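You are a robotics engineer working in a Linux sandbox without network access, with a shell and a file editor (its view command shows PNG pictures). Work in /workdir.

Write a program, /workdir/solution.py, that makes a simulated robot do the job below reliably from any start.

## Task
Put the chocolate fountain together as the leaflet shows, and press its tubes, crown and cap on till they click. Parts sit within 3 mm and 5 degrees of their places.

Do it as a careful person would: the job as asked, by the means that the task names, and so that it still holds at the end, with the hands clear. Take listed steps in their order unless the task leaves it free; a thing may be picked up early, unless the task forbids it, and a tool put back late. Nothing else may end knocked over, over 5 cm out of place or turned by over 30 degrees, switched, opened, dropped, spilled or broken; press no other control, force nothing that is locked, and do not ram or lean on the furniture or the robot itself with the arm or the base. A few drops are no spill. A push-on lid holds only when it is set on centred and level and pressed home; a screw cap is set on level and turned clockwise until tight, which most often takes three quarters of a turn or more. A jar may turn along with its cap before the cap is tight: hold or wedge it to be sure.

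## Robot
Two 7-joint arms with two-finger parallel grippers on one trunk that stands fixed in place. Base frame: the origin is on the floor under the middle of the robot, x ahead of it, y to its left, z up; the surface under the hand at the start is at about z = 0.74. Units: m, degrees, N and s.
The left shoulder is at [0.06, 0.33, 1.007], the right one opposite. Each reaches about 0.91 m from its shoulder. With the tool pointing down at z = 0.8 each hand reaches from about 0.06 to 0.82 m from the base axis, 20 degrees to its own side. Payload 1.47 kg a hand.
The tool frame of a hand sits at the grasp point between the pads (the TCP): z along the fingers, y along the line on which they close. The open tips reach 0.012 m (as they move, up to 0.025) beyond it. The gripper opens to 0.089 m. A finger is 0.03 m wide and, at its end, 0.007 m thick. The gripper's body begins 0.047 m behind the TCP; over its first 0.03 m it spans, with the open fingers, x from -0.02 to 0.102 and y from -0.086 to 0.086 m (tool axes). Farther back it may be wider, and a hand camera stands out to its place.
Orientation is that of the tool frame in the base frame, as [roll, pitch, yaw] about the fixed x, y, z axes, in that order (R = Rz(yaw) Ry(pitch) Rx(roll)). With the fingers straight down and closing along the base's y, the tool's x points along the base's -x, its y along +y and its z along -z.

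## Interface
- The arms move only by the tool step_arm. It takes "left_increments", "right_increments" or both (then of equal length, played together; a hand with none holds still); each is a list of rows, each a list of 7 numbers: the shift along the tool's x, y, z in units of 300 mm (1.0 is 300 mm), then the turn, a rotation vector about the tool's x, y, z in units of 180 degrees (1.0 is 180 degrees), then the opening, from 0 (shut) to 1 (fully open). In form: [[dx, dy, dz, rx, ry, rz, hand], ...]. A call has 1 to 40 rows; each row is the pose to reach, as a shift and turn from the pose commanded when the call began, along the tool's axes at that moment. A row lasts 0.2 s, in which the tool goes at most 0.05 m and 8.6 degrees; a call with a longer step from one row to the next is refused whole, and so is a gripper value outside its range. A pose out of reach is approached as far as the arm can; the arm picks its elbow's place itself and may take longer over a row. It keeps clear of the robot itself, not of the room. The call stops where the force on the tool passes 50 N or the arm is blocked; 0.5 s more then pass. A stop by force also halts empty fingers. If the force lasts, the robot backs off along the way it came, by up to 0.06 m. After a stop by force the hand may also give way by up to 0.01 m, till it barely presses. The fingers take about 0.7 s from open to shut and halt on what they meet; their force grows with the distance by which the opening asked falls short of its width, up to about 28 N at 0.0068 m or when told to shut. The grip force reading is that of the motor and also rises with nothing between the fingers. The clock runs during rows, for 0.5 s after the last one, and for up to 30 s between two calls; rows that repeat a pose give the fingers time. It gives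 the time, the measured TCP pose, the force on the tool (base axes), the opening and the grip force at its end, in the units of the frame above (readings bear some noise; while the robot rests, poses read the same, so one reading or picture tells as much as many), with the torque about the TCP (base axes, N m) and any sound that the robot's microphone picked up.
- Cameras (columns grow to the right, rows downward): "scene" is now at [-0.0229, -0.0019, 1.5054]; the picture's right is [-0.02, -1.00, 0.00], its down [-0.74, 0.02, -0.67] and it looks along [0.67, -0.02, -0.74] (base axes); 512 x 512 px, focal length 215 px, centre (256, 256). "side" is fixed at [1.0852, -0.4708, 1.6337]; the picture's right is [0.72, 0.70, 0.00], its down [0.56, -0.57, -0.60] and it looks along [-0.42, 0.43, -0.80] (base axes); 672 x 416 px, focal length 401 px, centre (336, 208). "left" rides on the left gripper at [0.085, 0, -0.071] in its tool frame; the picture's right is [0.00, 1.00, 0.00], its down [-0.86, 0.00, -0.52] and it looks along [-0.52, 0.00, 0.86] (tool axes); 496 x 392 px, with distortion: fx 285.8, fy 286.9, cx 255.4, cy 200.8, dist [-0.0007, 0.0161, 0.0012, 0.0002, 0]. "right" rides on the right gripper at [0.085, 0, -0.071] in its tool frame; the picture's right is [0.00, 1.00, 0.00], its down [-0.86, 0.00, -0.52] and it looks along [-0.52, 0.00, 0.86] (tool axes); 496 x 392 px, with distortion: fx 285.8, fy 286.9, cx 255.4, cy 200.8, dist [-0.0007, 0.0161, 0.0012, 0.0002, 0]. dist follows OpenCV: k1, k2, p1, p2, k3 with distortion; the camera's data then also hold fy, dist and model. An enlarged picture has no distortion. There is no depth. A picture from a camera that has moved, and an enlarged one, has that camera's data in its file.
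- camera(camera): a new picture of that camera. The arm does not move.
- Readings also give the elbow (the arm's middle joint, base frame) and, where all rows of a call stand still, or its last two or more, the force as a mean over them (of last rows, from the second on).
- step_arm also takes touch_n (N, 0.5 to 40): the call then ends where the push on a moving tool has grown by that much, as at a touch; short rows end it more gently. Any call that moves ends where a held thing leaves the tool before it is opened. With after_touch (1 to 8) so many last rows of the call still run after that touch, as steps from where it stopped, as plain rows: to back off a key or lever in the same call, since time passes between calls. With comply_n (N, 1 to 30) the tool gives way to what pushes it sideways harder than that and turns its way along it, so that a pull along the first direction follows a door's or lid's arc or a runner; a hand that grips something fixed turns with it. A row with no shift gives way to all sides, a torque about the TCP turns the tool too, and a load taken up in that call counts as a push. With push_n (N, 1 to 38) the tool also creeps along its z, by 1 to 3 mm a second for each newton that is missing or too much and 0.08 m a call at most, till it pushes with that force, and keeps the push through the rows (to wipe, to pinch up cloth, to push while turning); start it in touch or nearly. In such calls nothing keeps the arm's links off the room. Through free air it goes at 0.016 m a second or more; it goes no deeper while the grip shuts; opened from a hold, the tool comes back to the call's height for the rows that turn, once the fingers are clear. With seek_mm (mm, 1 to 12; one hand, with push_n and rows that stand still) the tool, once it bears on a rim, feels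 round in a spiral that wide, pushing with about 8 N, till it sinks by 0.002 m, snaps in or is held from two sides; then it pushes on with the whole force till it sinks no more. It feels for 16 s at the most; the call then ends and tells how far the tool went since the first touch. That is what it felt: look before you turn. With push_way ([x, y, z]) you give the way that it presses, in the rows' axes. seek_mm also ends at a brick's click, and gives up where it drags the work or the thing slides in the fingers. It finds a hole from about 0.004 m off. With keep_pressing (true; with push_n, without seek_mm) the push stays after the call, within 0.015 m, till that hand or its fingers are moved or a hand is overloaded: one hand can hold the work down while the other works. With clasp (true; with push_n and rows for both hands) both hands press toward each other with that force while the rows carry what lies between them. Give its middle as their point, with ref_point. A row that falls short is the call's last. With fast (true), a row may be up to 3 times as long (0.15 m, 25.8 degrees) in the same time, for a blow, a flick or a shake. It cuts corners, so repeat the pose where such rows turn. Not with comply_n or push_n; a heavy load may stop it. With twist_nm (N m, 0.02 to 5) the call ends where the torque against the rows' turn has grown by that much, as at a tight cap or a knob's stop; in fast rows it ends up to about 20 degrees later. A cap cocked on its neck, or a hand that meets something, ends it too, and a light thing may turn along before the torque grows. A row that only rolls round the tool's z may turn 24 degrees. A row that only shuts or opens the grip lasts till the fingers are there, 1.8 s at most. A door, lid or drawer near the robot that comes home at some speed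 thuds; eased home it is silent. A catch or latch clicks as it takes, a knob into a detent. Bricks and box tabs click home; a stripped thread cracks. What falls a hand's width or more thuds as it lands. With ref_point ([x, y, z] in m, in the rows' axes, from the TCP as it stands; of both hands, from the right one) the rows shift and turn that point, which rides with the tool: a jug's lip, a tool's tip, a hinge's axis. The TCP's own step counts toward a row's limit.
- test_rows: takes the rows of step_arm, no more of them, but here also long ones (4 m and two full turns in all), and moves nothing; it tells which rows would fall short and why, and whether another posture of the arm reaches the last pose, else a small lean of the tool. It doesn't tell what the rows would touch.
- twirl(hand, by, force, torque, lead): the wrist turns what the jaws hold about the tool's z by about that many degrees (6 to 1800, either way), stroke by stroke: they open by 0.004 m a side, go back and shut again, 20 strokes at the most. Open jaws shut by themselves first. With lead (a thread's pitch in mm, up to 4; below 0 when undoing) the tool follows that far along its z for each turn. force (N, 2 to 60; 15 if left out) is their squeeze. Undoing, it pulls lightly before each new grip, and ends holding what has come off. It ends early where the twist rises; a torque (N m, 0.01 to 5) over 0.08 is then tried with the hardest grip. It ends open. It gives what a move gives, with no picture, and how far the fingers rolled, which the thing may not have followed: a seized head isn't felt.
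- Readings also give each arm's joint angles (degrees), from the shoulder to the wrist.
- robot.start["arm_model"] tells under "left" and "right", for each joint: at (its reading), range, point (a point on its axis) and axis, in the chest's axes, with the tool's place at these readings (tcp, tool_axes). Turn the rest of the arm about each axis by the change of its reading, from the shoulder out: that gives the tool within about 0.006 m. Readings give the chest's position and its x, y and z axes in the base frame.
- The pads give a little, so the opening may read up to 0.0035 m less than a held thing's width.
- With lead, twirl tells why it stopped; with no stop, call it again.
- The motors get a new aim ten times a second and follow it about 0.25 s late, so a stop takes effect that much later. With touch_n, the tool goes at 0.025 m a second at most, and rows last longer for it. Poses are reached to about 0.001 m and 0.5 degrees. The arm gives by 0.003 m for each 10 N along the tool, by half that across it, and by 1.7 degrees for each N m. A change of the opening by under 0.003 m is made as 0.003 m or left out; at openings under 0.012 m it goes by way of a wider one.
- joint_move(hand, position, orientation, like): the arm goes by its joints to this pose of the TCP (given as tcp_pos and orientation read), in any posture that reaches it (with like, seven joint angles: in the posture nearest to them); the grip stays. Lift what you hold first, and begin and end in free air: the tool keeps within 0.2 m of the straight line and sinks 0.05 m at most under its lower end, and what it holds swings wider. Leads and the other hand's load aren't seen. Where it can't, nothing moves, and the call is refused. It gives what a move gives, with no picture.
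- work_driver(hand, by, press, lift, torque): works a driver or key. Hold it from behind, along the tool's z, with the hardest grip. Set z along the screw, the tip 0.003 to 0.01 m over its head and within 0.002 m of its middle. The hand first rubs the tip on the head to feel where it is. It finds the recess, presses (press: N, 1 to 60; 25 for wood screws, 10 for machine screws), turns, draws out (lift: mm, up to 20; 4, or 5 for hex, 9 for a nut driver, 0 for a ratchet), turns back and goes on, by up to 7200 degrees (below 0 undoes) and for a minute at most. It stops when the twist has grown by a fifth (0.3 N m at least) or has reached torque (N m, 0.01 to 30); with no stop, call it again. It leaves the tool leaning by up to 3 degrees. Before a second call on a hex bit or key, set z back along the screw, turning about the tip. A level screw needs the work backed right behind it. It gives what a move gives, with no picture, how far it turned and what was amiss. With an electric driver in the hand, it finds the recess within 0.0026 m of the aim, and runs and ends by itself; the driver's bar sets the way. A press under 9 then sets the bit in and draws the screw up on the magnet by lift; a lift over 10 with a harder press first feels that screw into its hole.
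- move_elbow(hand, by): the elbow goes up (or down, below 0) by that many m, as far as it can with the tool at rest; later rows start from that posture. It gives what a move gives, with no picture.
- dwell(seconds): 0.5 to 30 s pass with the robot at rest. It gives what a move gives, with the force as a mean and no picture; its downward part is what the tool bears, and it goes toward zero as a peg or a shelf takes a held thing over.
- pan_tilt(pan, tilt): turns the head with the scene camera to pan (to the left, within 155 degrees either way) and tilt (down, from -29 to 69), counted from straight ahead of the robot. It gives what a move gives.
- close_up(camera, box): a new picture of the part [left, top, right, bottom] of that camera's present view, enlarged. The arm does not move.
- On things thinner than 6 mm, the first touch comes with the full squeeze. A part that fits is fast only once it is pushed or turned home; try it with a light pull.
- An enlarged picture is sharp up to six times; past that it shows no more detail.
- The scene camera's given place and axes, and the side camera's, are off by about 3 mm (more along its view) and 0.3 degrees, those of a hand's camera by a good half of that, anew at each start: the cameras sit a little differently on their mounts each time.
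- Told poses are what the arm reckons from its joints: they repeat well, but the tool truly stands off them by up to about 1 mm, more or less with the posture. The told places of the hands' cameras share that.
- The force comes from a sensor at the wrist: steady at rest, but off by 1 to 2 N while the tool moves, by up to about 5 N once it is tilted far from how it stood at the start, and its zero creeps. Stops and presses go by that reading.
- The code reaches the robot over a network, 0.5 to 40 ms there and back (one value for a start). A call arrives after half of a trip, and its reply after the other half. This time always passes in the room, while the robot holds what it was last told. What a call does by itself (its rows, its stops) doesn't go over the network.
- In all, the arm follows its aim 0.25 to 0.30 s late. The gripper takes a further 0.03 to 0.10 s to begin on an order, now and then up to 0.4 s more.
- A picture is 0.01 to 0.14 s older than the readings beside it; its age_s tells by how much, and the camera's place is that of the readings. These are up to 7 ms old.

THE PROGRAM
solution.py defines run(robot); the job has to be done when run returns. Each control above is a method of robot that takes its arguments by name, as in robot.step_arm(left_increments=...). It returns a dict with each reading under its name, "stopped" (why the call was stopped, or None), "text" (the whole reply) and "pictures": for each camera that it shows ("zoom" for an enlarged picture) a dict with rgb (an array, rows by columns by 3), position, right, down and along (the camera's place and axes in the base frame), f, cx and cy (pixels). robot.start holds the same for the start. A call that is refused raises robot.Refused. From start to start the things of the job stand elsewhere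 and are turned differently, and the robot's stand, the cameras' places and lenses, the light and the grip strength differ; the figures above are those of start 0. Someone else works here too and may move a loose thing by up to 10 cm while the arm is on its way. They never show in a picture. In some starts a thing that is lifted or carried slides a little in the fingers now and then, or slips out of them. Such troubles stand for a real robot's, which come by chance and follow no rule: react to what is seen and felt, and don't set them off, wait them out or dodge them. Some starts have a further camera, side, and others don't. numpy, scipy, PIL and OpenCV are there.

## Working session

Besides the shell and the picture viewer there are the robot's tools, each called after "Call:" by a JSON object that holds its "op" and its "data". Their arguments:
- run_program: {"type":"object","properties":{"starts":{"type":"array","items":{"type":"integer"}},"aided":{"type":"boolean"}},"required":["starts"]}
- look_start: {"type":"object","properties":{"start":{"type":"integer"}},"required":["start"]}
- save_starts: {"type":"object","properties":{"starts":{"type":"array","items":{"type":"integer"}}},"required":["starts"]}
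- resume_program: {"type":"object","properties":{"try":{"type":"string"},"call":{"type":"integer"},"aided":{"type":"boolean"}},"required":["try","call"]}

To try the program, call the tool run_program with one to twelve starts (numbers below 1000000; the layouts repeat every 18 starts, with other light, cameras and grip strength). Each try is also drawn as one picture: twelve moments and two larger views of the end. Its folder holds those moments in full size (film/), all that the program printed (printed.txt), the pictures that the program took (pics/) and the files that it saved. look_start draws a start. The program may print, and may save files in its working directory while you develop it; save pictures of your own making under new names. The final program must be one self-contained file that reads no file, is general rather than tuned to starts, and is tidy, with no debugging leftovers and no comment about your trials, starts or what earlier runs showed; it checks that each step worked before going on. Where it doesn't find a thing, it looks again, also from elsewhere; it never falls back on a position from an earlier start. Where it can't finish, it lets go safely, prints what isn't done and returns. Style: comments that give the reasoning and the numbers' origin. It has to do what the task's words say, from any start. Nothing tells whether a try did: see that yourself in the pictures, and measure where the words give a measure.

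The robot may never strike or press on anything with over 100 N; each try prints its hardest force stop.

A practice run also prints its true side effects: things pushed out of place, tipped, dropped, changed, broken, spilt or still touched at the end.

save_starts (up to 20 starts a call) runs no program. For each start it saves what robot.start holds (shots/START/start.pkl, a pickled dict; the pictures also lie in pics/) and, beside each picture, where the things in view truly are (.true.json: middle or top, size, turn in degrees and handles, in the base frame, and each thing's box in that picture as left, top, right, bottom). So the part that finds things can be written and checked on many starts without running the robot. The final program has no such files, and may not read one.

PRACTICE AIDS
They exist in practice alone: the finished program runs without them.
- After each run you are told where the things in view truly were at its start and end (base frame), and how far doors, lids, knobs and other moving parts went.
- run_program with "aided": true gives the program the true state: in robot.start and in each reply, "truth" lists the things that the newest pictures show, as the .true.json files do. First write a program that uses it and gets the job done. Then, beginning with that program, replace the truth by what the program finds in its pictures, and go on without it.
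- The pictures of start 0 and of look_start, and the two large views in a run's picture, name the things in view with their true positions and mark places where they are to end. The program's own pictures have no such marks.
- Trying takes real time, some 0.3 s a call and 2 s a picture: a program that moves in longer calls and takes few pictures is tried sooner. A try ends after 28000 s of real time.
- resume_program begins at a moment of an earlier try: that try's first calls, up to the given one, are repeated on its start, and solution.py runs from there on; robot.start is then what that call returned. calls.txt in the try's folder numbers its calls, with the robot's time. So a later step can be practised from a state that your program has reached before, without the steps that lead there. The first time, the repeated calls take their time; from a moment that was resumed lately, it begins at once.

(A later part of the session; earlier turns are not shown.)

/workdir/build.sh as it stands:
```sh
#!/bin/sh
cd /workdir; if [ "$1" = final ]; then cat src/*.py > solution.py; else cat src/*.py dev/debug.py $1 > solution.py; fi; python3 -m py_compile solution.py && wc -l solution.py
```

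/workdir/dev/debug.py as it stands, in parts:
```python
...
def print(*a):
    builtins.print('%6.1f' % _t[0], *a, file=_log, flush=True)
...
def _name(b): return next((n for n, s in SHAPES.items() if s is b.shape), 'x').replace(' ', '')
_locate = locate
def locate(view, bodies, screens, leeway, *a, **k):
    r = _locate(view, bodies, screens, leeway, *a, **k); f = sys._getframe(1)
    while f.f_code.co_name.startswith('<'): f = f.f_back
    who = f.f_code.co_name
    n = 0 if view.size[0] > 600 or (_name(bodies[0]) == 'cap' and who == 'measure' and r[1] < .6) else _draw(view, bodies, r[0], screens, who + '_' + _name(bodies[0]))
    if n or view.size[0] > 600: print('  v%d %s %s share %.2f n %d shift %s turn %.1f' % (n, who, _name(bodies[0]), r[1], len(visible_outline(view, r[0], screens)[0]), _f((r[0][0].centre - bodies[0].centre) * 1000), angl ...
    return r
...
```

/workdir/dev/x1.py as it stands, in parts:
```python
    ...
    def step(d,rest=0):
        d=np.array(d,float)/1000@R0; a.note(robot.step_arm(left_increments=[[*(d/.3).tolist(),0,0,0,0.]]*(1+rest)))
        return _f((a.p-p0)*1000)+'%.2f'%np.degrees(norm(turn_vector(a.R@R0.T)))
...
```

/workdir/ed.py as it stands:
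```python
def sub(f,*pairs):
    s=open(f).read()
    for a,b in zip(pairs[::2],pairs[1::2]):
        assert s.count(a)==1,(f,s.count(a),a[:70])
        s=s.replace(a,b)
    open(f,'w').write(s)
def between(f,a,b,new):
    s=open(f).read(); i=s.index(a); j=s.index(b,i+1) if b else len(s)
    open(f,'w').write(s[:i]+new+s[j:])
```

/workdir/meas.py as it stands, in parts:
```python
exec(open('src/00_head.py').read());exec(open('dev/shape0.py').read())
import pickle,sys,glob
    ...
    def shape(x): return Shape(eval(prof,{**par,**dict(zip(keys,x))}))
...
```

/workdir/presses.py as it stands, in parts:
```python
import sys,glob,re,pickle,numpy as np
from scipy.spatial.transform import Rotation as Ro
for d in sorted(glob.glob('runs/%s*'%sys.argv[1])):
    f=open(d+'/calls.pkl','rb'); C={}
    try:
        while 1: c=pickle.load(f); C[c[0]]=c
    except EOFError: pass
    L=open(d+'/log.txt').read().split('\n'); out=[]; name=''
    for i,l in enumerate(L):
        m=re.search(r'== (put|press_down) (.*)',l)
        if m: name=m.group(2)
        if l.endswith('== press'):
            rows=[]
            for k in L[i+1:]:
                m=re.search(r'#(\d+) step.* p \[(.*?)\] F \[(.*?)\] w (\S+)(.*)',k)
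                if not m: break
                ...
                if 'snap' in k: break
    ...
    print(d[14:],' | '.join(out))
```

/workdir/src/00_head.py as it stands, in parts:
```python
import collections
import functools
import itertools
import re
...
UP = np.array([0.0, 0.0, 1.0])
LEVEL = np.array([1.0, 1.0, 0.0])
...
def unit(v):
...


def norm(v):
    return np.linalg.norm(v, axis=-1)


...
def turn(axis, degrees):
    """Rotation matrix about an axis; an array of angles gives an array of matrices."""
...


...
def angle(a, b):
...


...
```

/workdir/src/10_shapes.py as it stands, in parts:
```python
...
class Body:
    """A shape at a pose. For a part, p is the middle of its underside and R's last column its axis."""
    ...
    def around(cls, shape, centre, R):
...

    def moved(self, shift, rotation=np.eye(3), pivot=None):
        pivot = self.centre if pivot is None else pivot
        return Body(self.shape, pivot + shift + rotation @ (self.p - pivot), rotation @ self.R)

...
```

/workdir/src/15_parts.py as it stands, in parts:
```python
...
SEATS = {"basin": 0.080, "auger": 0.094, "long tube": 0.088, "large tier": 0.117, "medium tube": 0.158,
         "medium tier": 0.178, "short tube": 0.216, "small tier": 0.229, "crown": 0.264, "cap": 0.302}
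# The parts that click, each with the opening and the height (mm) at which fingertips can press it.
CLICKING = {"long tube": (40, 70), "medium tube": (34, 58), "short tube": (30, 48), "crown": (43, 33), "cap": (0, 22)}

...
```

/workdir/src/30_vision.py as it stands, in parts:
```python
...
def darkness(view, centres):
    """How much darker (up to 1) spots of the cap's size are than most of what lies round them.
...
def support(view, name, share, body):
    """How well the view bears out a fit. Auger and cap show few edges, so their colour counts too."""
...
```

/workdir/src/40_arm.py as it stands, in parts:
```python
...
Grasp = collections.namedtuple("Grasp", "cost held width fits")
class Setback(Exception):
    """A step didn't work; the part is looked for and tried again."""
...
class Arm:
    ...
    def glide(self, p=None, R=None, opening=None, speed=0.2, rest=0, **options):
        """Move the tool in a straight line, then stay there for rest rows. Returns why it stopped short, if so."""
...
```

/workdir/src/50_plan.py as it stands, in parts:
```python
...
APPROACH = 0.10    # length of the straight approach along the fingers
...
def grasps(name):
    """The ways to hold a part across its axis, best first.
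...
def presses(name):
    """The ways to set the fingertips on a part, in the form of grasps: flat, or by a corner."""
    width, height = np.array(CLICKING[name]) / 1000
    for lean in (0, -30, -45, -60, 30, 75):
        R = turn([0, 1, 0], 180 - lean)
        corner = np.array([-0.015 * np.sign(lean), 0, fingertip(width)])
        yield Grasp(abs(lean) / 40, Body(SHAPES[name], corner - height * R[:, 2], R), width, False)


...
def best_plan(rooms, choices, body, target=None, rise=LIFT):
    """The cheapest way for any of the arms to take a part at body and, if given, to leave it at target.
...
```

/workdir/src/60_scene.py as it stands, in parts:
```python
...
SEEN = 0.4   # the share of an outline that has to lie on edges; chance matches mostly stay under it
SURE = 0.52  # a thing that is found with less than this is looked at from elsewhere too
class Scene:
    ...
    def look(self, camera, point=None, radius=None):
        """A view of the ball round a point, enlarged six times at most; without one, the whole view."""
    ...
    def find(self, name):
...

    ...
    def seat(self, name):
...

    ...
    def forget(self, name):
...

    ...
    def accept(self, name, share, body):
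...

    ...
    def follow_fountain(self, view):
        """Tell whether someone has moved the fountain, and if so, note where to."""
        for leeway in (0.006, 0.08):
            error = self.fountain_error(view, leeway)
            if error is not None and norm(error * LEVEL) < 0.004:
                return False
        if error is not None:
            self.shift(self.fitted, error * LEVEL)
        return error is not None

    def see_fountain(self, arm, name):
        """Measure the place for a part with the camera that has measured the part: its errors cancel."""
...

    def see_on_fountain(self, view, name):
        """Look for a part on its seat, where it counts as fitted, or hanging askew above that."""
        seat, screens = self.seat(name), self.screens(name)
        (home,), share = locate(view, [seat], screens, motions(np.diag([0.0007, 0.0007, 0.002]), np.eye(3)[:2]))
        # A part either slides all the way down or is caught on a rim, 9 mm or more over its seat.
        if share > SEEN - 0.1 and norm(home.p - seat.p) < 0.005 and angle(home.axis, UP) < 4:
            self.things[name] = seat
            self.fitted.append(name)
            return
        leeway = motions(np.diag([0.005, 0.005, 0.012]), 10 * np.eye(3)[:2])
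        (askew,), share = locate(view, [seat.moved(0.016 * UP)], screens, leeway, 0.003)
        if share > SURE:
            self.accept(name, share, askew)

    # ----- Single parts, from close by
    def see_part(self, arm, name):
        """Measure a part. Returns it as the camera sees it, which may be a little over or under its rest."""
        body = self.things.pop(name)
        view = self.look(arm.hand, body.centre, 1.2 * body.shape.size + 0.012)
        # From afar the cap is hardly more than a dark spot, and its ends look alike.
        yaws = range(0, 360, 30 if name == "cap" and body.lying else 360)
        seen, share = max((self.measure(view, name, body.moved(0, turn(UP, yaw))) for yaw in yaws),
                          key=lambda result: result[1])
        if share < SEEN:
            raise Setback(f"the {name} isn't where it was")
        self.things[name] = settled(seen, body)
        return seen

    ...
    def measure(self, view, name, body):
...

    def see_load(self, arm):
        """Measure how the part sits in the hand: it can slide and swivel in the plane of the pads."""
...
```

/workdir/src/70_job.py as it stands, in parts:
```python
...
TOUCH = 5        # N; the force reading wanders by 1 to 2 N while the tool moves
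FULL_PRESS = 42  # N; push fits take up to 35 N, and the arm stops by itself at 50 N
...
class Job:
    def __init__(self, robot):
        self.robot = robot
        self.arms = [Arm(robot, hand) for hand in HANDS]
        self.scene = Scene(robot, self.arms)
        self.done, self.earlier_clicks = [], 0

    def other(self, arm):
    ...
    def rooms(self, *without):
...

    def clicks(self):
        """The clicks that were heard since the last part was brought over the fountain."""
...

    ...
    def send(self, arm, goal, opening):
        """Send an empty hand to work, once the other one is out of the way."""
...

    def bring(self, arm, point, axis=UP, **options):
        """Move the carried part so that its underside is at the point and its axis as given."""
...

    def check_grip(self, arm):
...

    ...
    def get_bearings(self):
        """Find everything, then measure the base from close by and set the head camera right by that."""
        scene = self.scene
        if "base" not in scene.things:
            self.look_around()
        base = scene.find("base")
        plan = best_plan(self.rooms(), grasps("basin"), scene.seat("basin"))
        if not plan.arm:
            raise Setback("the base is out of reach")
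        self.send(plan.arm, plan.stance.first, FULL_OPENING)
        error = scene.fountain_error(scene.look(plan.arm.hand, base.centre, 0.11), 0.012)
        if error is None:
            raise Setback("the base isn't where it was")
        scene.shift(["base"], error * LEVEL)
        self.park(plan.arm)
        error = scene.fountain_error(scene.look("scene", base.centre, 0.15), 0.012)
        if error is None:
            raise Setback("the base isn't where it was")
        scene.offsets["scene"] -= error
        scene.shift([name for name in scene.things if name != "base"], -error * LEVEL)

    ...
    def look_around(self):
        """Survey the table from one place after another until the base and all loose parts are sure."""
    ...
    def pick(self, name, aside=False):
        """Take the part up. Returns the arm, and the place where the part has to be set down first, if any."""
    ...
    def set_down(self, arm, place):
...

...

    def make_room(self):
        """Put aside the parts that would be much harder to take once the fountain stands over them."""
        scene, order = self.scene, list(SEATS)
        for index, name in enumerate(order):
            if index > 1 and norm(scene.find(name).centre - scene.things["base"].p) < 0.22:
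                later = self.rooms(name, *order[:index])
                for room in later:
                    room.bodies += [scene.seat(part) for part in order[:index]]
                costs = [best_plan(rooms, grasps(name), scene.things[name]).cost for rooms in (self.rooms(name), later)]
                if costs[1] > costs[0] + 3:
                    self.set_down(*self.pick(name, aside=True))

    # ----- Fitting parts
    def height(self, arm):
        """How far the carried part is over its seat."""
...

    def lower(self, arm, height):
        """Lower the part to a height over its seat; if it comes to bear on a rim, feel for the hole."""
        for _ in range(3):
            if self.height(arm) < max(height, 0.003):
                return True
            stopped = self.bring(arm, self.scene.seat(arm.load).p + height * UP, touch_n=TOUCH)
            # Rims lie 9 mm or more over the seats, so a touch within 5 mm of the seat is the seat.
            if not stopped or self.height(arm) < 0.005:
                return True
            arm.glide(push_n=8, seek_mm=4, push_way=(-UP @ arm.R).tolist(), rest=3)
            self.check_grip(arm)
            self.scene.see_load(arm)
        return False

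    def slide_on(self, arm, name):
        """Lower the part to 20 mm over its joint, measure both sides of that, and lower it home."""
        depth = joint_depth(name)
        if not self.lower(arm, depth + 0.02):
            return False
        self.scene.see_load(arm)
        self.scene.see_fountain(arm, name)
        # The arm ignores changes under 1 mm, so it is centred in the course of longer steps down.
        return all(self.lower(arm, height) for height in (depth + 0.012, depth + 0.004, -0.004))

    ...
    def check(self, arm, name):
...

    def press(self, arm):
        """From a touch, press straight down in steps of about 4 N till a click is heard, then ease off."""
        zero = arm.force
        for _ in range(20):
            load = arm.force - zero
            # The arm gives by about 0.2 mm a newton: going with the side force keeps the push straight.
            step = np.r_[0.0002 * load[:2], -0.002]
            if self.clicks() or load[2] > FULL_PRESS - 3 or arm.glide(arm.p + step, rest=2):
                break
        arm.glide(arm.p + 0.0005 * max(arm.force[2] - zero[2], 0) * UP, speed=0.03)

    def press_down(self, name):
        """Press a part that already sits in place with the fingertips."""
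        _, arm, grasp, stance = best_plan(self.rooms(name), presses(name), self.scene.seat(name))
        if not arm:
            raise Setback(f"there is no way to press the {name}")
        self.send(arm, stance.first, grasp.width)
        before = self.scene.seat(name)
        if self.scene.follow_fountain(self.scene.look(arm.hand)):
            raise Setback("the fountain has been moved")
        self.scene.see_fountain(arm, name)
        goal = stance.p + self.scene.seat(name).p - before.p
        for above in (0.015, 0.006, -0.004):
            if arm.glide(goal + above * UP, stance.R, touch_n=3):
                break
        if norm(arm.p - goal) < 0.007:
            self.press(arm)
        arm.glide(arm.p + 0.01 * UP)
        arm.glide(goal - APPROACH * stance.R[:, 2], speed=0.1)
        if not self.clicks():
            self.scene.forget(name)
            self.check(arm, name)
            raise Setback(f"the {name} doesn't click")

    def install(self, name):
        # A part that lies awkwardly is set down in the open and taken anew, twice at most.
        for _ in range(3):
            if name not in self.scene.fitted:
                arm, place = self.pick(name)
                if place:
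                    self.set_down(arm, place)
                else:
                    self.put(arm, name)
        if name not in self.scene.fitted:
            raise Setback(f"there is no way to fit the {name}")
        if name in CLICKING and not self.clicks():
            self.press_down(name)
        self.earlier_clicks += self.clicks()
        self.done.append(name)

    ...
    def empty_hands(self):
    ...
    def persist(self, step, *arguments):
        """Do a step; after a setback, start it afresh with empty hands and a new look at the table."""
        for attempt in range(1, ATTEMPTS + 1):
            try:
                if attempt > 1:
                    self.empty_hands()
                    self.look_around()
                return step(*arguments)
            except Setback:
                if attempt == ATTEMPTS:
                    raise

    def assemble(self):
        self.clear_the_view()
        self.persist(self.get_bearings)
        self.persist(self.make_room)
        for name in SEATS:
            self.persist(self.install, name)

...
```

Call:
{"op": "resume_program", "data": {"try": "019_start209", "call": 339}}

```text
start 209: the program ran to its end; ended at 531 s after 34 calls; force stops 0; side effects: none; picture: runs/024_start209/film.png
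truly, at the start (base frame, m): fountain base middle [0.606, 0.114, 0.802], turned -89.0 degrees; fountain basin middle [0.587, 0.451, 0.758], turned 179.0 degrees; auger middle [0.69, -0.088, 0.873], turned -78.0 degrees; large tier middle [0.415, -0.099, 0.759], turned 119.0 degrees; medium tier middle [0.443, -0.303, 0.757], turned -147.0 degrees; small tier middle [0.739, -0.212, 0.756], turned -3.0 degrees; long tower tube middle [0.816, 0.044, 0.768], turned 25.0 degrees; medium tower tube middle [0.775, 0.288, 0.766], turned 103.0 degrees; short tower tube middle [0.685, 0.266, 0.762], turned -55.0 degrees; crown middle [0.605, -0.331, 0.756], turned 36.0 degrees; auger cap middle [0.49, 0.112, 0.749], turned -140.0 degrees; auger stand middle [0.69, -0.088, 0.766], turned -78.0 degrees
truly, at the end (base frame, m): fountain base middle [0.606, 0.115, 0.802], turned -89.0 degrees; fountain basin middle [0.606, 0.115, 0.838], turned 146.0 degrees; auger middle [0.605, 0.115, 0.944], turned -32.0 degrees; large tier middle [0.606, 0.115, 0.877], turned 167.0 degrees; medium tier middle [0.606, 0.115, 0.937], turned -113.0 degrees; small tier middle [0.605, 0.115, 0.986], turned 12.0 degrees; short tower tube middle [0.606, 0.115, 0.987], turned 31.0 degrees; crown middle [0.606, 0.115, 1.021], turned 108.0 degrees; auger cap middle [0.355, 0.08, 0.749], turned -178.0 degrees; auger stand middle [0.69, -0.088, 0.766], turned -78.0 degrees
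3:43.2 6:43.2 9:43.5 10:43.5 13:44.2 15:44.2 18:44.5 19:44.5 22:44.8 25:45.1 26:45.4! 29:46.1! 30:46.1! 22:47.4! 23:50.6! 22:55.7! 21:59.2! 12:61.1! 15:61.1! 16:61.1! 19:61.4! 22:61.4! 24:64.0! 25:67.5! 25:71.0! 27:75.2! 27:79.7! 28:83.5! 31:84.5! 33:84.5! 36:84.5! t 530 cpu 0 clicks 1 seeks 0
```

```bash
cd /workdir && cat > /tmp/e.py <<'E'
from ed import *
sub('src/00_head.py','import collections\n','import collections\nimport contextlib\n')
sub('src/15_parts.py','"crown": (43, 33)','"crown": (41, 33)')
sub('src/50_plan.py','''    for lean in (0, -30, -45, -60, 30, 75):''','''    for lean in (0, -15, 15, -30, 30, -45, -60, 75):''','yield Grasp(abs(lean) / 40,','yield Grasp((lean != 0) + abs(lean) / 40,')
sub('src/60_scene.py','norm(error * LEVEL) < 0.004:\n                return False','norm(error * LEVEL) < 0.005:\n                return False',
'''        if share > SEEN - 0.1 and norm(home.p - seat.p) < 0.005 and angle(home.axis, UP) < 4:
''','''        there = share > SEEN - 0.1 and norm(home.p - seat.p) < 0.005 and angle(home.axis, UP) < 4
        if darkness(view, seat.centre) > SEEN if name == "cap" else there:
''','''        # From afar the cap is hardly more than a dark spot, and its ends look alike.
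        yaws = range(0, 360, 30 if name == "cap" and body.lying else 360)
        seen, share = max((self.measure(view, name, body.moved(0, turn(UP, yaw))) for yaw in yaws),
                          key=lambda result: result[1])
        if share < SEEN:
''','''        results = [(*self.measure(view, name, body), body)]
        # From afar the cap is hardly more than a dark spot, so all its ways to rest are tried.
        if name == "cap" or results[0][1] < SEEN:
            rests = [Body.around(body.shape, body.foot() + height * UP, R) for R, height in body.shape.rests(30)]
            results += [(*self.measure(view, name, rest), rest) for rest in rests]
        seen, share, body = max(results, key=lambda result: result[1])
        if share < SEEN:
''','''        if share > SURE:
            self.accept(name, share, askew)
''','''        if min(share, support(view, name, share, askew)) > SURE:
            self.accept(name, share, askew)
''')
sub('src/10_shapes.py','''    def moved(self, shift''','''    def foot(self):
        """The point under a part's middle at the height of its lowest edge."""
        (r, z), c = self.shape.rz.T, self.axis[2]
        return np.r_[self.centre[:2], self.p[2] + np.min(z * c - r * norm(self.axis[:2]))]

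    def moved(self, shift''')
between('src/70_job.py','    def lower(self','    def slide_on','''    def lower(self, arm, height):
        """Lower the part to a height over its seat. It may brush a chamfer; on a rim, it feels for the hole."""
        for _ in range(6):
            before = self.height(arm)
            if before < max(height, 0.003):
                return True
            stopped = self.bring(arm, self.scene.seat(arm.load).p + height * UP, touch_n=TOUCH)
            # Rims lie 9 mm or more over the seats, so a touch within 5 mm of the seat is the seat.
            if not stopped or self.height(arm) < 0.005:
                return True
            if self.height(arm) > before - 0.001:
                arm.glide(push_n=8, seek_mm=4, push_way=(-UP @ arm.R).tolist(), rest=3)
                self.check_grip(arm)
                self.scene.see_load(arm)
        return False

''')
between('src/70_job.py','    def press(self','    def install','''    def press(self, arm):
        """From a touch, press straight down in steps of about 3 N till a click is heard, then ease off."""
        zero, lowest = arm.force, arm.p[2] - 0.008
        for _ in range(22):
            load = arm.force - zero
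            if self.clicks() or load[2] > FULL_PRESS - 3 or arm.p[2] < lowest:
                break
            # The arm gives by about 0.2 mm a newton: going with the side force keeps the push straight.
            # Open fingers spread by 0.1 mm a newton, and would jerk off the rim if told to come back.
            if arm.glide(arm.p + np.r_[0.0002 * load[:2], -0.002], opening=0 if arm.load else arm.width, rest=2):
                break
        arm.glide(arm.p + 0.0005 * max(arm.force[2] - zero[2], 0) * UP, speed=0.03)

    def press_down(self, name):
        """Press a part that already sits in place with the fingertips."""
        scene = self.scene
        _, arm, grasp, stance = best_plan(self.rooms(name), presses(name), scene.seat(name))
        if not arm:
            raise Setback(f"there is no way to press the {name}")
        self.send(arm, stance.first, grasp.width)
        before = scene.seat(name)
        if scene.follow_fountain(scene.look(arm.hand)):
            raise Setback("the fountain has been moved")
        scene.see_fountain(arm, name)
        goal = stance.p + scene.seat(name).p - before.p
        arm.glide(goal + 0.015 * UP, stance.R, touch_n=TOUCH)
        # Pressed 2 mm off its middle, the cap cocks and doesn't click: the spots on either side get a turn too.
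        for spot in goal + np.outer([0, 0.0025, -0.0025], unit(stance.R[:, 0] * LEVEL)):
            touched = any(arm.glide(spot + above * UP, stance.R, touch_n=3) for above in (0.006, -0.004))
            if touched and norm(arm.p - spot) < 0.007:
                self.press(arm)
            arm.glide(spot + 0.012 * UP, stance.R)
            if self.clicks():
                break
        arm.glide(goal - APPROACH * stance.R[:, 2], speed=0.1)
        if not self.clicks():
            scene.forget(name)
            self.check(arm, name)
            raise Setback(f"the {name} doesn't click")

''')
sub('src/70_job.py','''        scene, order = self.scene, list(SEATS)
        for index, name in enumerate(order):
            if index > 1 and norm(scene.find(name).centre - scene.things["base"].p) < 0.22:
                later = self.rooms(name, *order[:index])
                for room in later:
                    room.bodies += [scene.seat(part) for part in order[:index]]
                costs = [best_plan(rooms, grasps(name), scene.things[name]).cost for rooms in (self.rooms(name), later)]
                if costs[1] > costs[0] + 3:
                    self.set_down(*self.pick(name, aside=True))
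''','''        scene, earlier = self.scene, list(SEATS)[:list(SEATS).index(name)]
        if norm(scene.find(name).centre - scene.things["base"].p) < 0.22:
            later = self.rooms(name, *earlier)
            for room in later:
                room.bodies += [scene.seat(part) for part in earlier]
            costs = [best_plan(rooms, grasps(name), scene.things[name]).cost for rooms in (self.rooms(name), later)]
            if costs[1] > costs[0] + 3:
                self.set_down(*self.pick(name, aside=True))
''','''    def make_room(self):
        """Put aside the parts that would be much harder to take once the fountain stands over them."""''','''    def make_room(self, name):
        """Put a part aside if it would be much harder to take once the fountain stands over it."""''',
'''        self.persist(self.make_room)
''','''        for name in list(SEATS)[2:]:
            # This only makes the later steps easier, so they are tried even where it fails.
            with contextlib.suppress(Setback):
                self.persist(self.make_room, name)
''','''                if attempt > 1:
                    self.empty_hands()
                    self.look_around()
                return step(*arguments)
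            except Setback:
''','''                if self.upset:
                    self.empty_hands()
                    self.look_around()
                    self.upset = False
                return step(*arguments)
            except Setback:
                self.upset = True
''','''        self.done, self.earlier_clicks = [], 0
''','''        self.done, self.earlier_clicks, self.upset = [], 0, True
''','''        if "base" not in scene.things:
            self.look_around()
''','','"""Find everything, then measure the base from close by and set the head camera right by that."""','"""Measure the base from close by, and set the head camera right by that."""')
sub('dev/debug.py',"(_name(bodies[0]) == 'cap' and who == 'measure' and r[1] < .6)","(who == 'measure' and view is _last[0] and _name(bodies[0]) == _last[1] and r[1] < _last[2] + .03)",
"    if n or view.size[0] > 600: print(","    if n: _last[:] = view, _name(bodies[0]), r[1]\n    if n or view.size[0] > 600: print(","_locate = locate","_locate = locate; _last = [0, 0, 0]")
E
python3 /tmp/e.py; ./build.sh
```

```text
1780 solution.py
```

Call:
{"op": "run_program", "data": {"starts": [204,206,208,210,211,212,213,214,215]}}

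```text
start 204: the program ran to its end; ended at 610 s after 424 calls; force stops 0; side effects: none; picture: runs/025_start204/film.png
truly, at the start (base frame, m): fountain base middle [0.565, 0.079, 0.802], turned -91.0 degrees; fountain basin middle [0.462, 0.346, 0.758], turned -179.0 degrees; auger middle [0.628, -0.098, 0.873], turned -107.0 degrees; large tier middle [0.373, -0.055, 0.759], turned 65.0 degrees; medium tier middle [0.593, -0.238, 0.757], turned 72.0 degrees; small tier middle [0.841, -0.181, 0.756], turned -31.0 degrees; long tower tube middle [0.723, 0.092, 0.768], turned 150.0 degrees; medium tower tube middle [0.635, 0.368, 0.766], turned -68.0 degrees; short tower tube middle [0.615, 0.259, 0.762], turned -143.0 degrees; crown middle [0.667, -0.38, 0.756], turned -123.0 degrees; auger cap middle [0.437, 0.127, 0.749], turned -67.0 degrees; auger stand middle [0.628, -0.098, 0.766], turned -107.0 degrees
truly, at the end (base frame, m): fountain base middle [0.565, 0.079, 0.802], turned -91.0 degrees; fountain basin middle [0.565, 0.079, 0.838], turned 151.0 degrees; auger middle [0.566, 0.079, 0.944], turned -78.0 degrees; large tier middle [0.565, 0.08, 0.877], turned 117.0 degrees; medium tier middle [0.566, 0.08, 0.937], turned 122.0 degrees; small tier middle [0.565, 0.079, 0.986], turned -21.0 degrees; long tower tube middle [0.565, 0.079, 0.87], turned -103.0 degrees; medium tower tube middle [0.565, 0.079, 0.934], turned -141.0 degrees; short tower tube middle [0.565, 0.079, 0.987], turned 92.0 degrees; crown middle [0.565, 0.079, 1.021], turned -64.0 degrees; auger cap middle [0.566, 0.079, 1.053], turned -97.0 degrees
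t 610 cpu 118 clicks 5 seeks 0 The fountain is together.

start 206: the program ran to its end; ended at 493 s after 396 calls; force stops 0; side effects: none; picture: runs/025_start206/film.png
truly, at the start (base frame, m): fountain base middle [0.514, 0.071, 0.802], turned 173.0 degrees; fountain basin middle [0.518, 0.308, 0.758], turned 166.0 degrees; auger middle [0.725, -0.083, 0.873], turned -66.0 degrees; large tier middle [0.531, -0.131, 0.759], turned 15.0 degrees; medium tier middle [0.539, -0.322, 0.757], turned -89.0 degrees; small tier middle [0.884, -0.172, 0.756], turned -22.0 degrees; long tower tube middle [0.696, 0.15, 0.768], turned -84.0 degrees; medium tower tube middle [0.852, -0.026, 0.766], turned 106.0 degrees; short tower tube middle [0.693, 0.034, 0.762], turned -60.0 degrees; crown middle [0.694, -0.31, 0.756], turned 10.0 degrees; auger cap middle [0.677, 0.237, 0.749], turned -161.0 degrees
truly, at the end (base frame, m): fountain base middle [0.514, 0.071, 0.802], turned 173.0 degrees; fountain basin middle [0.514, 0.07, 0.838], turned 128.0 degrees; auger middle [0.514, 0.07, 0.944], turned -26.0 degrees; large tier middle [0.515, 0.07, 0.877], turned 59.0 degrees; medium tier middle [0.515, 0.07, 0.937], turned -97.0 degrees; small tier middle [0.514, 0.07, 0.986], turned -42.0 degrees; long tower tube middle [0.514, 0.07, 0.87], turned -116.0 degrees; medium tower tube middle [0.514, 0.07, 0.934], turned -133.0 degrees; short tower tube middle [0.514, 0.07, 0.987], turned -163.0 degrees; crown middle [0.514, 0.07, 1.021], turned 59.0 degrees; auger cap middle [0.514, 0.07, 1.053], turned 70.0 degrees
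t 493 cpu 75 clicks 5 seeks 0 !! pick the basin isn't where it was; The fountain is together.

start 208: the program ran to its end; ended at 514 s after 379 calls; force stops 0; side effects: none; picture: runs/025_start208/film.png
truly, at the start (base frame, m): fountain base middle [0.409, 0.061, 0.802], turned -78.0 degrees; fountain basin middle [0.51, 0.291, 0.758], turned 178.0 degrees; auger middle [0.745, -0.138, 0.873], turned -83.0 degrees; large tier middle [0.728, -0.288, 0.759], turned -87.0 degrees; medium tier middle [0.528, -0.292, 0.757], turned -29.0 degrees; small tier middle [0.607, 0.099, 0.756], turned -75.0 degrees; long tower tube middle [0.556, -0.053, 0.768], turned -178.0 degrees; medium tower tube middle [0.683, 0.368, 0.766], turned -109.0 degrees; short tower tube middle [0.751, 0.272, 0.762], turned 43.0 degrees; crown middle [0.711, -0.478, 0.756], turned 68.0 degrees; auger cap middle [0.538, -0.13, 0.749], turned -161.0 degrees
truly, at the end (base frame, m): fountain base middle [0.409, 0.061, 0.802], turned -78.0 degrees; fountain basin middle [0.409, 0.062, 0.838], turned 117.0 degrees; auger middle [0.41, 0.061, 0.944], turned -83.0 degrees; large tier middle [0.41, 0.062, 0.877], turned 113.0 degrees; medium tier middle [0.409, 0.062, 0.937], turned 11.0 degrees; small tier middle [0.41, 0.062, 0.986], turned -95.0 degrees; long tower tube middle [0.409, 0.062, 0.87], turned -51.0 degrees; medium tower tube middle [0.409, 0.062, 0.934], turned 52.0 degrees; short tower tube middle [0.409, 0.062, 0.987], turned 33.0 degrees; crown middle [0.409, 0.062, 1.021], turned 138.0 degrees; auger cap middle [0.41, 0.061, 1.053], turned -50.0 degrees
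t 514 cpu 76 clicks 5 seeks 0 The fountain is together.

start 210: the program ran to its end; ended at 630 s after 470 calls; force stops 0; side effects: none; picture: runs/025_start210/film.png
truly, at the start (base frame, m): fountain base middle [0.64, -0.1, 0.802], turned -90.0 degrees; fountain basin middle [0.508, 0.147, 0.758], turned -75.0 degrees; auger middle [0.712, -0.252, 0.873], turned -74.0 degrees; large tier middle [0.503, -0.319, 0.759], turned 176.0 degrees; medium tier middle [0.492, -0.541, 0.757], turned -169.0 degrees; small tier middle [0.85, -0.279, 0.756], turned 11.0 degrees; long tower tube middle [0.782, -0.106, 0.768], turned -101.0 degrees; medium tower tube middle [0.733, 0.083, 0.766], turned -53.0 degrees; short tower tube middle [0.769, 0.238, 0.762], turned 9.0 degrees; crown middle [0.636, -0.534, 0.756], turned 150.0 degrees; auger cap middle [0.489, -0.077, 0.749], turned 128.0 degrees; auger stand middle [0.712, -0.252, 0.766], turned -74.0 degrees
truly, at the end (base frame, m): fountain base middle [0.64, -0.1, 0.802], turned -90.0 degrees; fountain basin middle [0.639, -0.1, 0.838], turned -105.0 degrees; auger middle [0.64, -0.1, 0.944], turned -65.0 degrees; large tier middle [0.639, -0.1, 0.877], turned 159.0 degrees; medium tier middle [0.639, -0.1, 0.937], turned -150.0 degrees; small tier middle [0.64, -0.1, 0.986], turned 50.0 degrees; long tower tube middle [0.639, -0.1, 0.87], turned -71.0 degrees; medium tower tube middle [0.639, -0.1, 0.934], turned -164.0 degrees; short tower tube middle [0.639, -0.1, 0.987], turned -3.0 degrees; crown middle [0.639, -0.1, 1.021], turned 179.0 degrees; auger cap middle [0.64, -0.1, 1.053], turned -90.0 degrees
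t 630 cpu 123 clicks 5 seeks 0 !! pick the basin isn't seen in the hand; The fountain is together.

start 211: the program ran to its end; ended at 516 s after 414 calls; force stops 0; side effects: none; picture: runs/025_start211/film.png
truly, at the start (base frame, m): fountain base middle [0.7, 0.065, 0.802], turned -87.0 degrees; fountain basin middle [0.531, 0.325, 0.758], turned -95.0 degrees; auger middle [0.783, -0.108, 0.873], turned -105.0 degrees; large tier middle [0.47, -0.045, 0.759], turned 71.0 degrees; medium tier middle [0.404, -0.385, 0.757], turned 51.0 degrees; small tier middle [0.677, -0.224, 0.756], turned -89.0 degrees; long tower tube middle [0.729, 0.202, 0.782], turned -102.0 degrees; medium tower tube middle [0.748, 0.295, 0.776], turned -101.0 degrees; short tower tube middle [0.711, 0.418, 0.762], turned 27.0 degrees; crown middle [0.634, -0.094, 0.756], turned 161.0 degrees; auger cap middle [0.51, 0.121, 0.749], turned -20.0 degrees; auger stand middle [0.783, -0.108, 0.766], turned -105.0 degrees
truly, at the end (base frame, m): fountain base middle [0.7, 0.065, 0.802], turned -87.0 degrees; fountain basin middle [0.7, 0.065, 0.838], turned -114.0 degrees; auger middle [0.7, 0.065, 0.944], turned -94.0 degrees; large tier middle [0.7, 0.065, 0.877], turned 101.0 degrees; medium tier middle [0.7, 0.065, 0.937], turned 81.0 degrees; small tier middle [0.699, 0.065, 0.986], turned -49.0 degrees; long tower tube middle [0.7, 0.065, 0.87], turned -85.0 degrees; medium tower tube middle [0.7, 0.065, 0.934], turned -120.0 degrees; short tower tube middle [0.7, 0.065, 0.987], turned -114.0 degrees; crown middle [0.7, 0.065, 1.021], turned 161.0 degrees; auger cap middle [0.7, 0.065, 1.053], turned -160.0 degrees
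t 516 cpu 80 clicks 5 seeks 0 !! pick the medium tube has slipped out of the hand; The fountain is together.

start 212: the program ran to its end; ended at 501 s after 377 calls; force stops 0; side effects: none; picture: runs/025_start212/film.png
truly, at the start (base frame, m): fountain base middle [0.511, -0.115, 0.802], turned 5.0 degrees; fountain basin middle [0.419, 0.133, 0.758], turned -139.0 degrees; auger middle [0.681, -0.265, 0.873], turned -70.0 degrees; large tier middle [0.499, -0.3, 0.759], turned 9.0 degrees; medium tier middle [0.417, -0.486, 0.757], turned -163.0 degrees; small tier middle [0.797, -0.186, 0.756], turned 2.0 degrees; long tower tube middle [0.755, -0.019, 0.768], turned 163.0 degrees; medium tower tube middle [0.648, -0.014, 0.766], turned -78.0 degrees; short tower tube middle [0.715, 0.233, 0.762], turned -127.0 degrees; crown middle [0.707, -0.405, 0.756], turned -93.0 degrees; auger cap middle [0.643, 0.066, 0.749], turned 100.0 degrees
truly, at the end (base frame, m): fountain base middle [0.511, -0.115, 0.802], turned 5.0 degrees; fountain basin middle [0.511, -0.115, 0.838], turned 171.0 degrees; auger middle [0.511, -0.115, 0.944], turned -59.0 degrees; large tier middle [0.511, -0.116, 0.877], turned 19.0 degrees; medium tier middle [0.511, -0.116, 0.937], turned -133.0 degrees; small tier middle [0.511, -0.116, 0.986], turned 32.0 degrees; long tower tube middle [0.511, -0.115, 0.87], turned -90.0 degrees; medium tower tube middle [0.511, -0.115, 0.934], turned -160.0 degrees; short tower tube middle [0.511, -0.115, 0.987], turned 28.0 degrees; crown middle [0.511, -0.115, 1.021], turned -53.0 degrees; auger cap middle [0.511, -0.115, 1.053], turned 170.0 degrees
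t 501 cpu 74 clicks 5 seeks 0 The fountain is together.

start 213: the program ran to its end; ended at 565 s after 416 calls; force stops 0; side effects: none; picture: runs/025_start213/film.png
truly, at the start (base frame, m): fountain base middle [0.464, 0.015, 0.802], turned 56.0 degrees; fountain basin middle [0.509, 0.278, 0.758], turned 89.0 degrees; auger middle [0.728, -0.11, 0.873], turned -59.0 degrees; large tier middle [0.556, -0.193, 0.759], turned -91.0 degrees; medium tier middle [0.411, -0.383, 0.757], turned -52.0 degrees; small tier middle [0.631, -0.367, 0.756], turned -108.0 degrees; long tower tube middle [0.74, 0.284, 0.768], turned -168.0 degrees; medium tower tube middle [0.703, 0.01, 0.766], turned -80.0 degrees; short tower tube middle [0.644, 0.461, 0.762], turned -174.0 degrees; crown middle [0.67, -0.481, 0.756], turned 9.0 degrees; auger cap middle [0.842, -0.024, 0.749], turned 67.0 degrees
truly, at the end (base frame, m): fountain base middle [0.464, 0.015, 0.802], turned 56.0 degrees; fountain basin middle [0.464, 0.016, 0.838], turned 59.0 degrees; auger middle [0.464, 0.015, 0.944], turned -58.0 degrees; large tier middle [0.464, 0.015, 0.877], turned -71.0 degrees; medium tier middle [0.465, 0.015, 0.937], turned -31.0 degrees; small tier middle [0.464, 0.016, 0.986], turned -78.0 degrees; long tower tube middle [0.464, 0.016, 0.87], turned 71.0 degrees; medium tower tube middle [0.464, 0.016, 0.934], turned -160.0 degrees; short tower tube middle [0.464, 0.016, 0.987], turned 60.0 degrees; crown middle [0.464, 0.016, 1.021], turned 76.0 degrees; auger cap middle [0.464, 0.015, 1.053], turned -11.0 degrees
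t 565 cpu 96 clicks 5 seeks 1 !! set_down the cap isn't seen in the hand; The fountain is together.

start 214: the program ran to its end; ended at 613 s after 423 calls; force stops 0; side effects: none; picture: runs/025_start214/film.png
truly, at the start (base frame, m): fountain base middle [0.378, 0.063, 0.802], turned 81.0 degrees; fountain basin middle [0.521, 0.348, 0.758], turned -95.0 degrees; auger middle [0.696, -0.104, 0.873], turned -89.0 degrees; large tier middle [0.483, -0.136, 0.759], turned 94.0 degrees; medium tier middle [0.522, -0.334, 0.757], turned -166.0 degrees; small tier middle [0.746, -0.309, 0.756], turned 102.0 degrees; long tower tube middle [0.801, 0.02, 0.768], turned 27.0 degrees; medium tower tube middle [0.697, 0.278, 0.766], turned 135.0 degrees; short tower tube middle [0.717, 0.467, 0.762], turned -40.0 degrees; crown middle [0.886, -0.089, 0.756], turned 95.0 degrees; auger cap middle [0.619, -0.049, 0.749], turned -77.0 degrees; auger stand middle [0.696, -0.104, 0.766], turned -89.0 degrees
truly, at the end (base frame, m): fountain base middle [0.377, 0.063, 0.802], turned 81.0 degrees; fountain basin middle [0.377, 0.064, 0.838], turned -135.0 degrees; auger middle [0.378, 0.063, 0.944], turned -95.0 degrees; large tier middle [0.378, 0.064, 0.877], turned 110.0 degrees; medium tier middle [0.377, 0.064, 0.937], turned -118.0 degrees; small tier middle [0.377, 0.064, 0.986], turned 141.0 degrees; long tower tube middle [0.377, 0.064, 0.87], turned -39.0 degrees; medium tower tube middle [0.377, 0.064, 0.934], turned 26.0 degrees; short tower tube middle [0.377, 0.064, 0.987], turned -66.0 degrees; crown middle [0.377, 0.064, 1.021], turned 145.0 degrees; auger cap middle [0.378, 0.063, 1.053], turned 50.0 degrees
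t 613 cpu 75 clicks 5 seeks 5 !! pick the short tube has slipped out of the hand; The fountain is together.

start 215: the program ran to its end; ended at 606 s after 457 calls; force stops 0; side effects: none; picture: runs/025_start215/film.png
truly, at the start (base frame, m): fountain base middle [0.478, -0.027, 0.802], turned 98.0 degrees; fountain basin middle [0.534, 0.279, 0.758], turned 82.0 degrees; auger middle [0.733, -0.177, 0.873], turned -106.0 degrees; large tier middle [0.494, -0.228, 0.759], turned 102.0 degrees; medium tier middle [0.441, -0.507, 0.757], turned 179.0 degrees; small tier middle [0.683, -0.35, 0.756], turned 83.0 degrees; long tower tube middle [0.635, -0.023, 0.768], turned -9.0 degrees; medium tower tube middle [0.761, 0.274, 0.766], turned -13.0 degrees; short tower tube middle [0.68, 0.073, 0.762], turned -5.0 degrees; crown middle [0.577, -0.363, 0.756], turned 79.0 degrees; auger cap middle [0.581, 0.118, 0.749], turned -138.0 degrees
truly, at the end (base frame, m): fountain base middle [0.478, -0.027, 0.802], turned 98.0 degrees; fountain basin middle [0.477, -0.028, 0.838], turned 42.0 degrees; auger middle [0.478, -0.028, 0.944], turned -104.0 degrees; large tier middle [0.477, -0.027, 0.877], turned 112.0 degrees; medium tier middle [0.478, -0.027, 0.937], turned -131.0 degrees; small tier middle [0.477, -0.028, 0.986], turned 123.0 degrees; long tower tube middle [0.477, -0.028, 0.87], turned -125.0 degrees; medium tower tube middle [0.477, -0.028, 0.934], turned 58.0 degrees; short tower tube middle [0.477, -0.028, 0.987], turned -105.0 degrees; crown middle [0.477, -0.028, 1.021], turned 98.0 degrees; auger cap middle [0.478, -0.028, 1.053], turned 60.0 degrees
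t 606 cpu 135 clicks 5 seeks 1 !! pick the fingers didn't close on the long tube; !! pick the long tube isn't where it was; The fountain is together.
```

```bash
cd /workdir && ls && wc -l src/*.py && ls runs | tail -20 && python3 presses.py 025
```

```text
__pycache__
build.sh
dev
ed.py
lg.py
meas.py
meas1.py
meas2.py
mont.py
par.sh
picat.py
pics
presses.py
runs
shots
slides.py
solution.py
src
start0
t_arm.py
t_aug.py
t_dbg.py
t_drift.py
t_fing.py
t_fing2.py
t_grid.py
t_kin.py
t_plan.py
t_state.py
t_survey.py
t_top.py
truthtab.py
   72 src/00_head.py
  183 src/10_shapes.py
   70 src/15_parts.py
   92 src/20_kin.py
  289 src/30_vision.py
  135 src/40_arm.py
  213 src/50_plan.py
  252 src/60_scene.py
  408 src/70_job.py
 1714 total
019_start204
019_start205
019_start206
019_start207
019_start208
019_start209
020_start199
021_start199
022_start199
023_start209
024_start209
025_start204
025_start206
025_start208
025_start210
025_start211
025_start212
025_start213
025_start214
025_start215
204 lon -74: 25N side3 dw-0.4 | med 52: 30N side4 dw-0.4 | sho 89: 24N side4 dw0.0 | cro -0: 24N side2 dw2.3 | cap 15: 20N side1 dw0.0
206 lon 49: 19N side3 dw0.0 | med 82: 19N side1 dw0.0 | sho 90: 19N side4 dw0.0 | cro -0: 25N side3 dw2.3 | cap -0: 18N side1 dw0.0
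208 lon -68: 27N side3 dw0.0 | med 68: 24N side5 dw0.0 | sho -104: 12N side5 dw0.0 | cro 0: 20N side3 dw1.6 | cap -0: 20N side1 dw0.0
210 lon 53: 23N side3 dw0.0 | med 50: 30N side4 dw-0.4 | sho 90: 16N side3 dw0.0 | cro 15: 18N side3 dw2.4 | cap 15: 40N side2 dw0.0 NO | cap 15: 20N side1 dw0.0
211 lon 46: 30N side4 dw-0.6 | med 46: 29N side3 dw-0.3 | sho 89: 24N side1 dw0.0 | cro 30: 27N side2 dw2.2 | cap 30: 15N side1 dw0.0
212 lon -82: 30N side2 dw0.0 | med 53: 19N side3 dw0.0 | sho 90: 18N side3 dw0.4 | cro 0: 21N side3 dw1.9 | cap -0: 18N side0 dw0.0
213 lon -83: 28N side2 dw0.0 | med 52: 19N side3 dw0.0 | sho 90: 28N side2 dw0.4 | cro -0: 15N side2 dw1.1 | cap -0: 17N side1 dw0.0
214 lon 52: 22N side3 dw0.0 | med 74: 31N side4 dw-0.5 | sho 90: 18N side5 dw0.0 | cro -0: 21N side2 dw1.9 | cap -0: 16N side1 dw0.0
215 lon 53: 24N side2 dw0.0 | med 68: 28N side4 dw0.0 | sho 90: 18N side3 dw0.0 | cro -0: 23N side3 dw1.7 | cap -0: 20N side0 dw0.0
```

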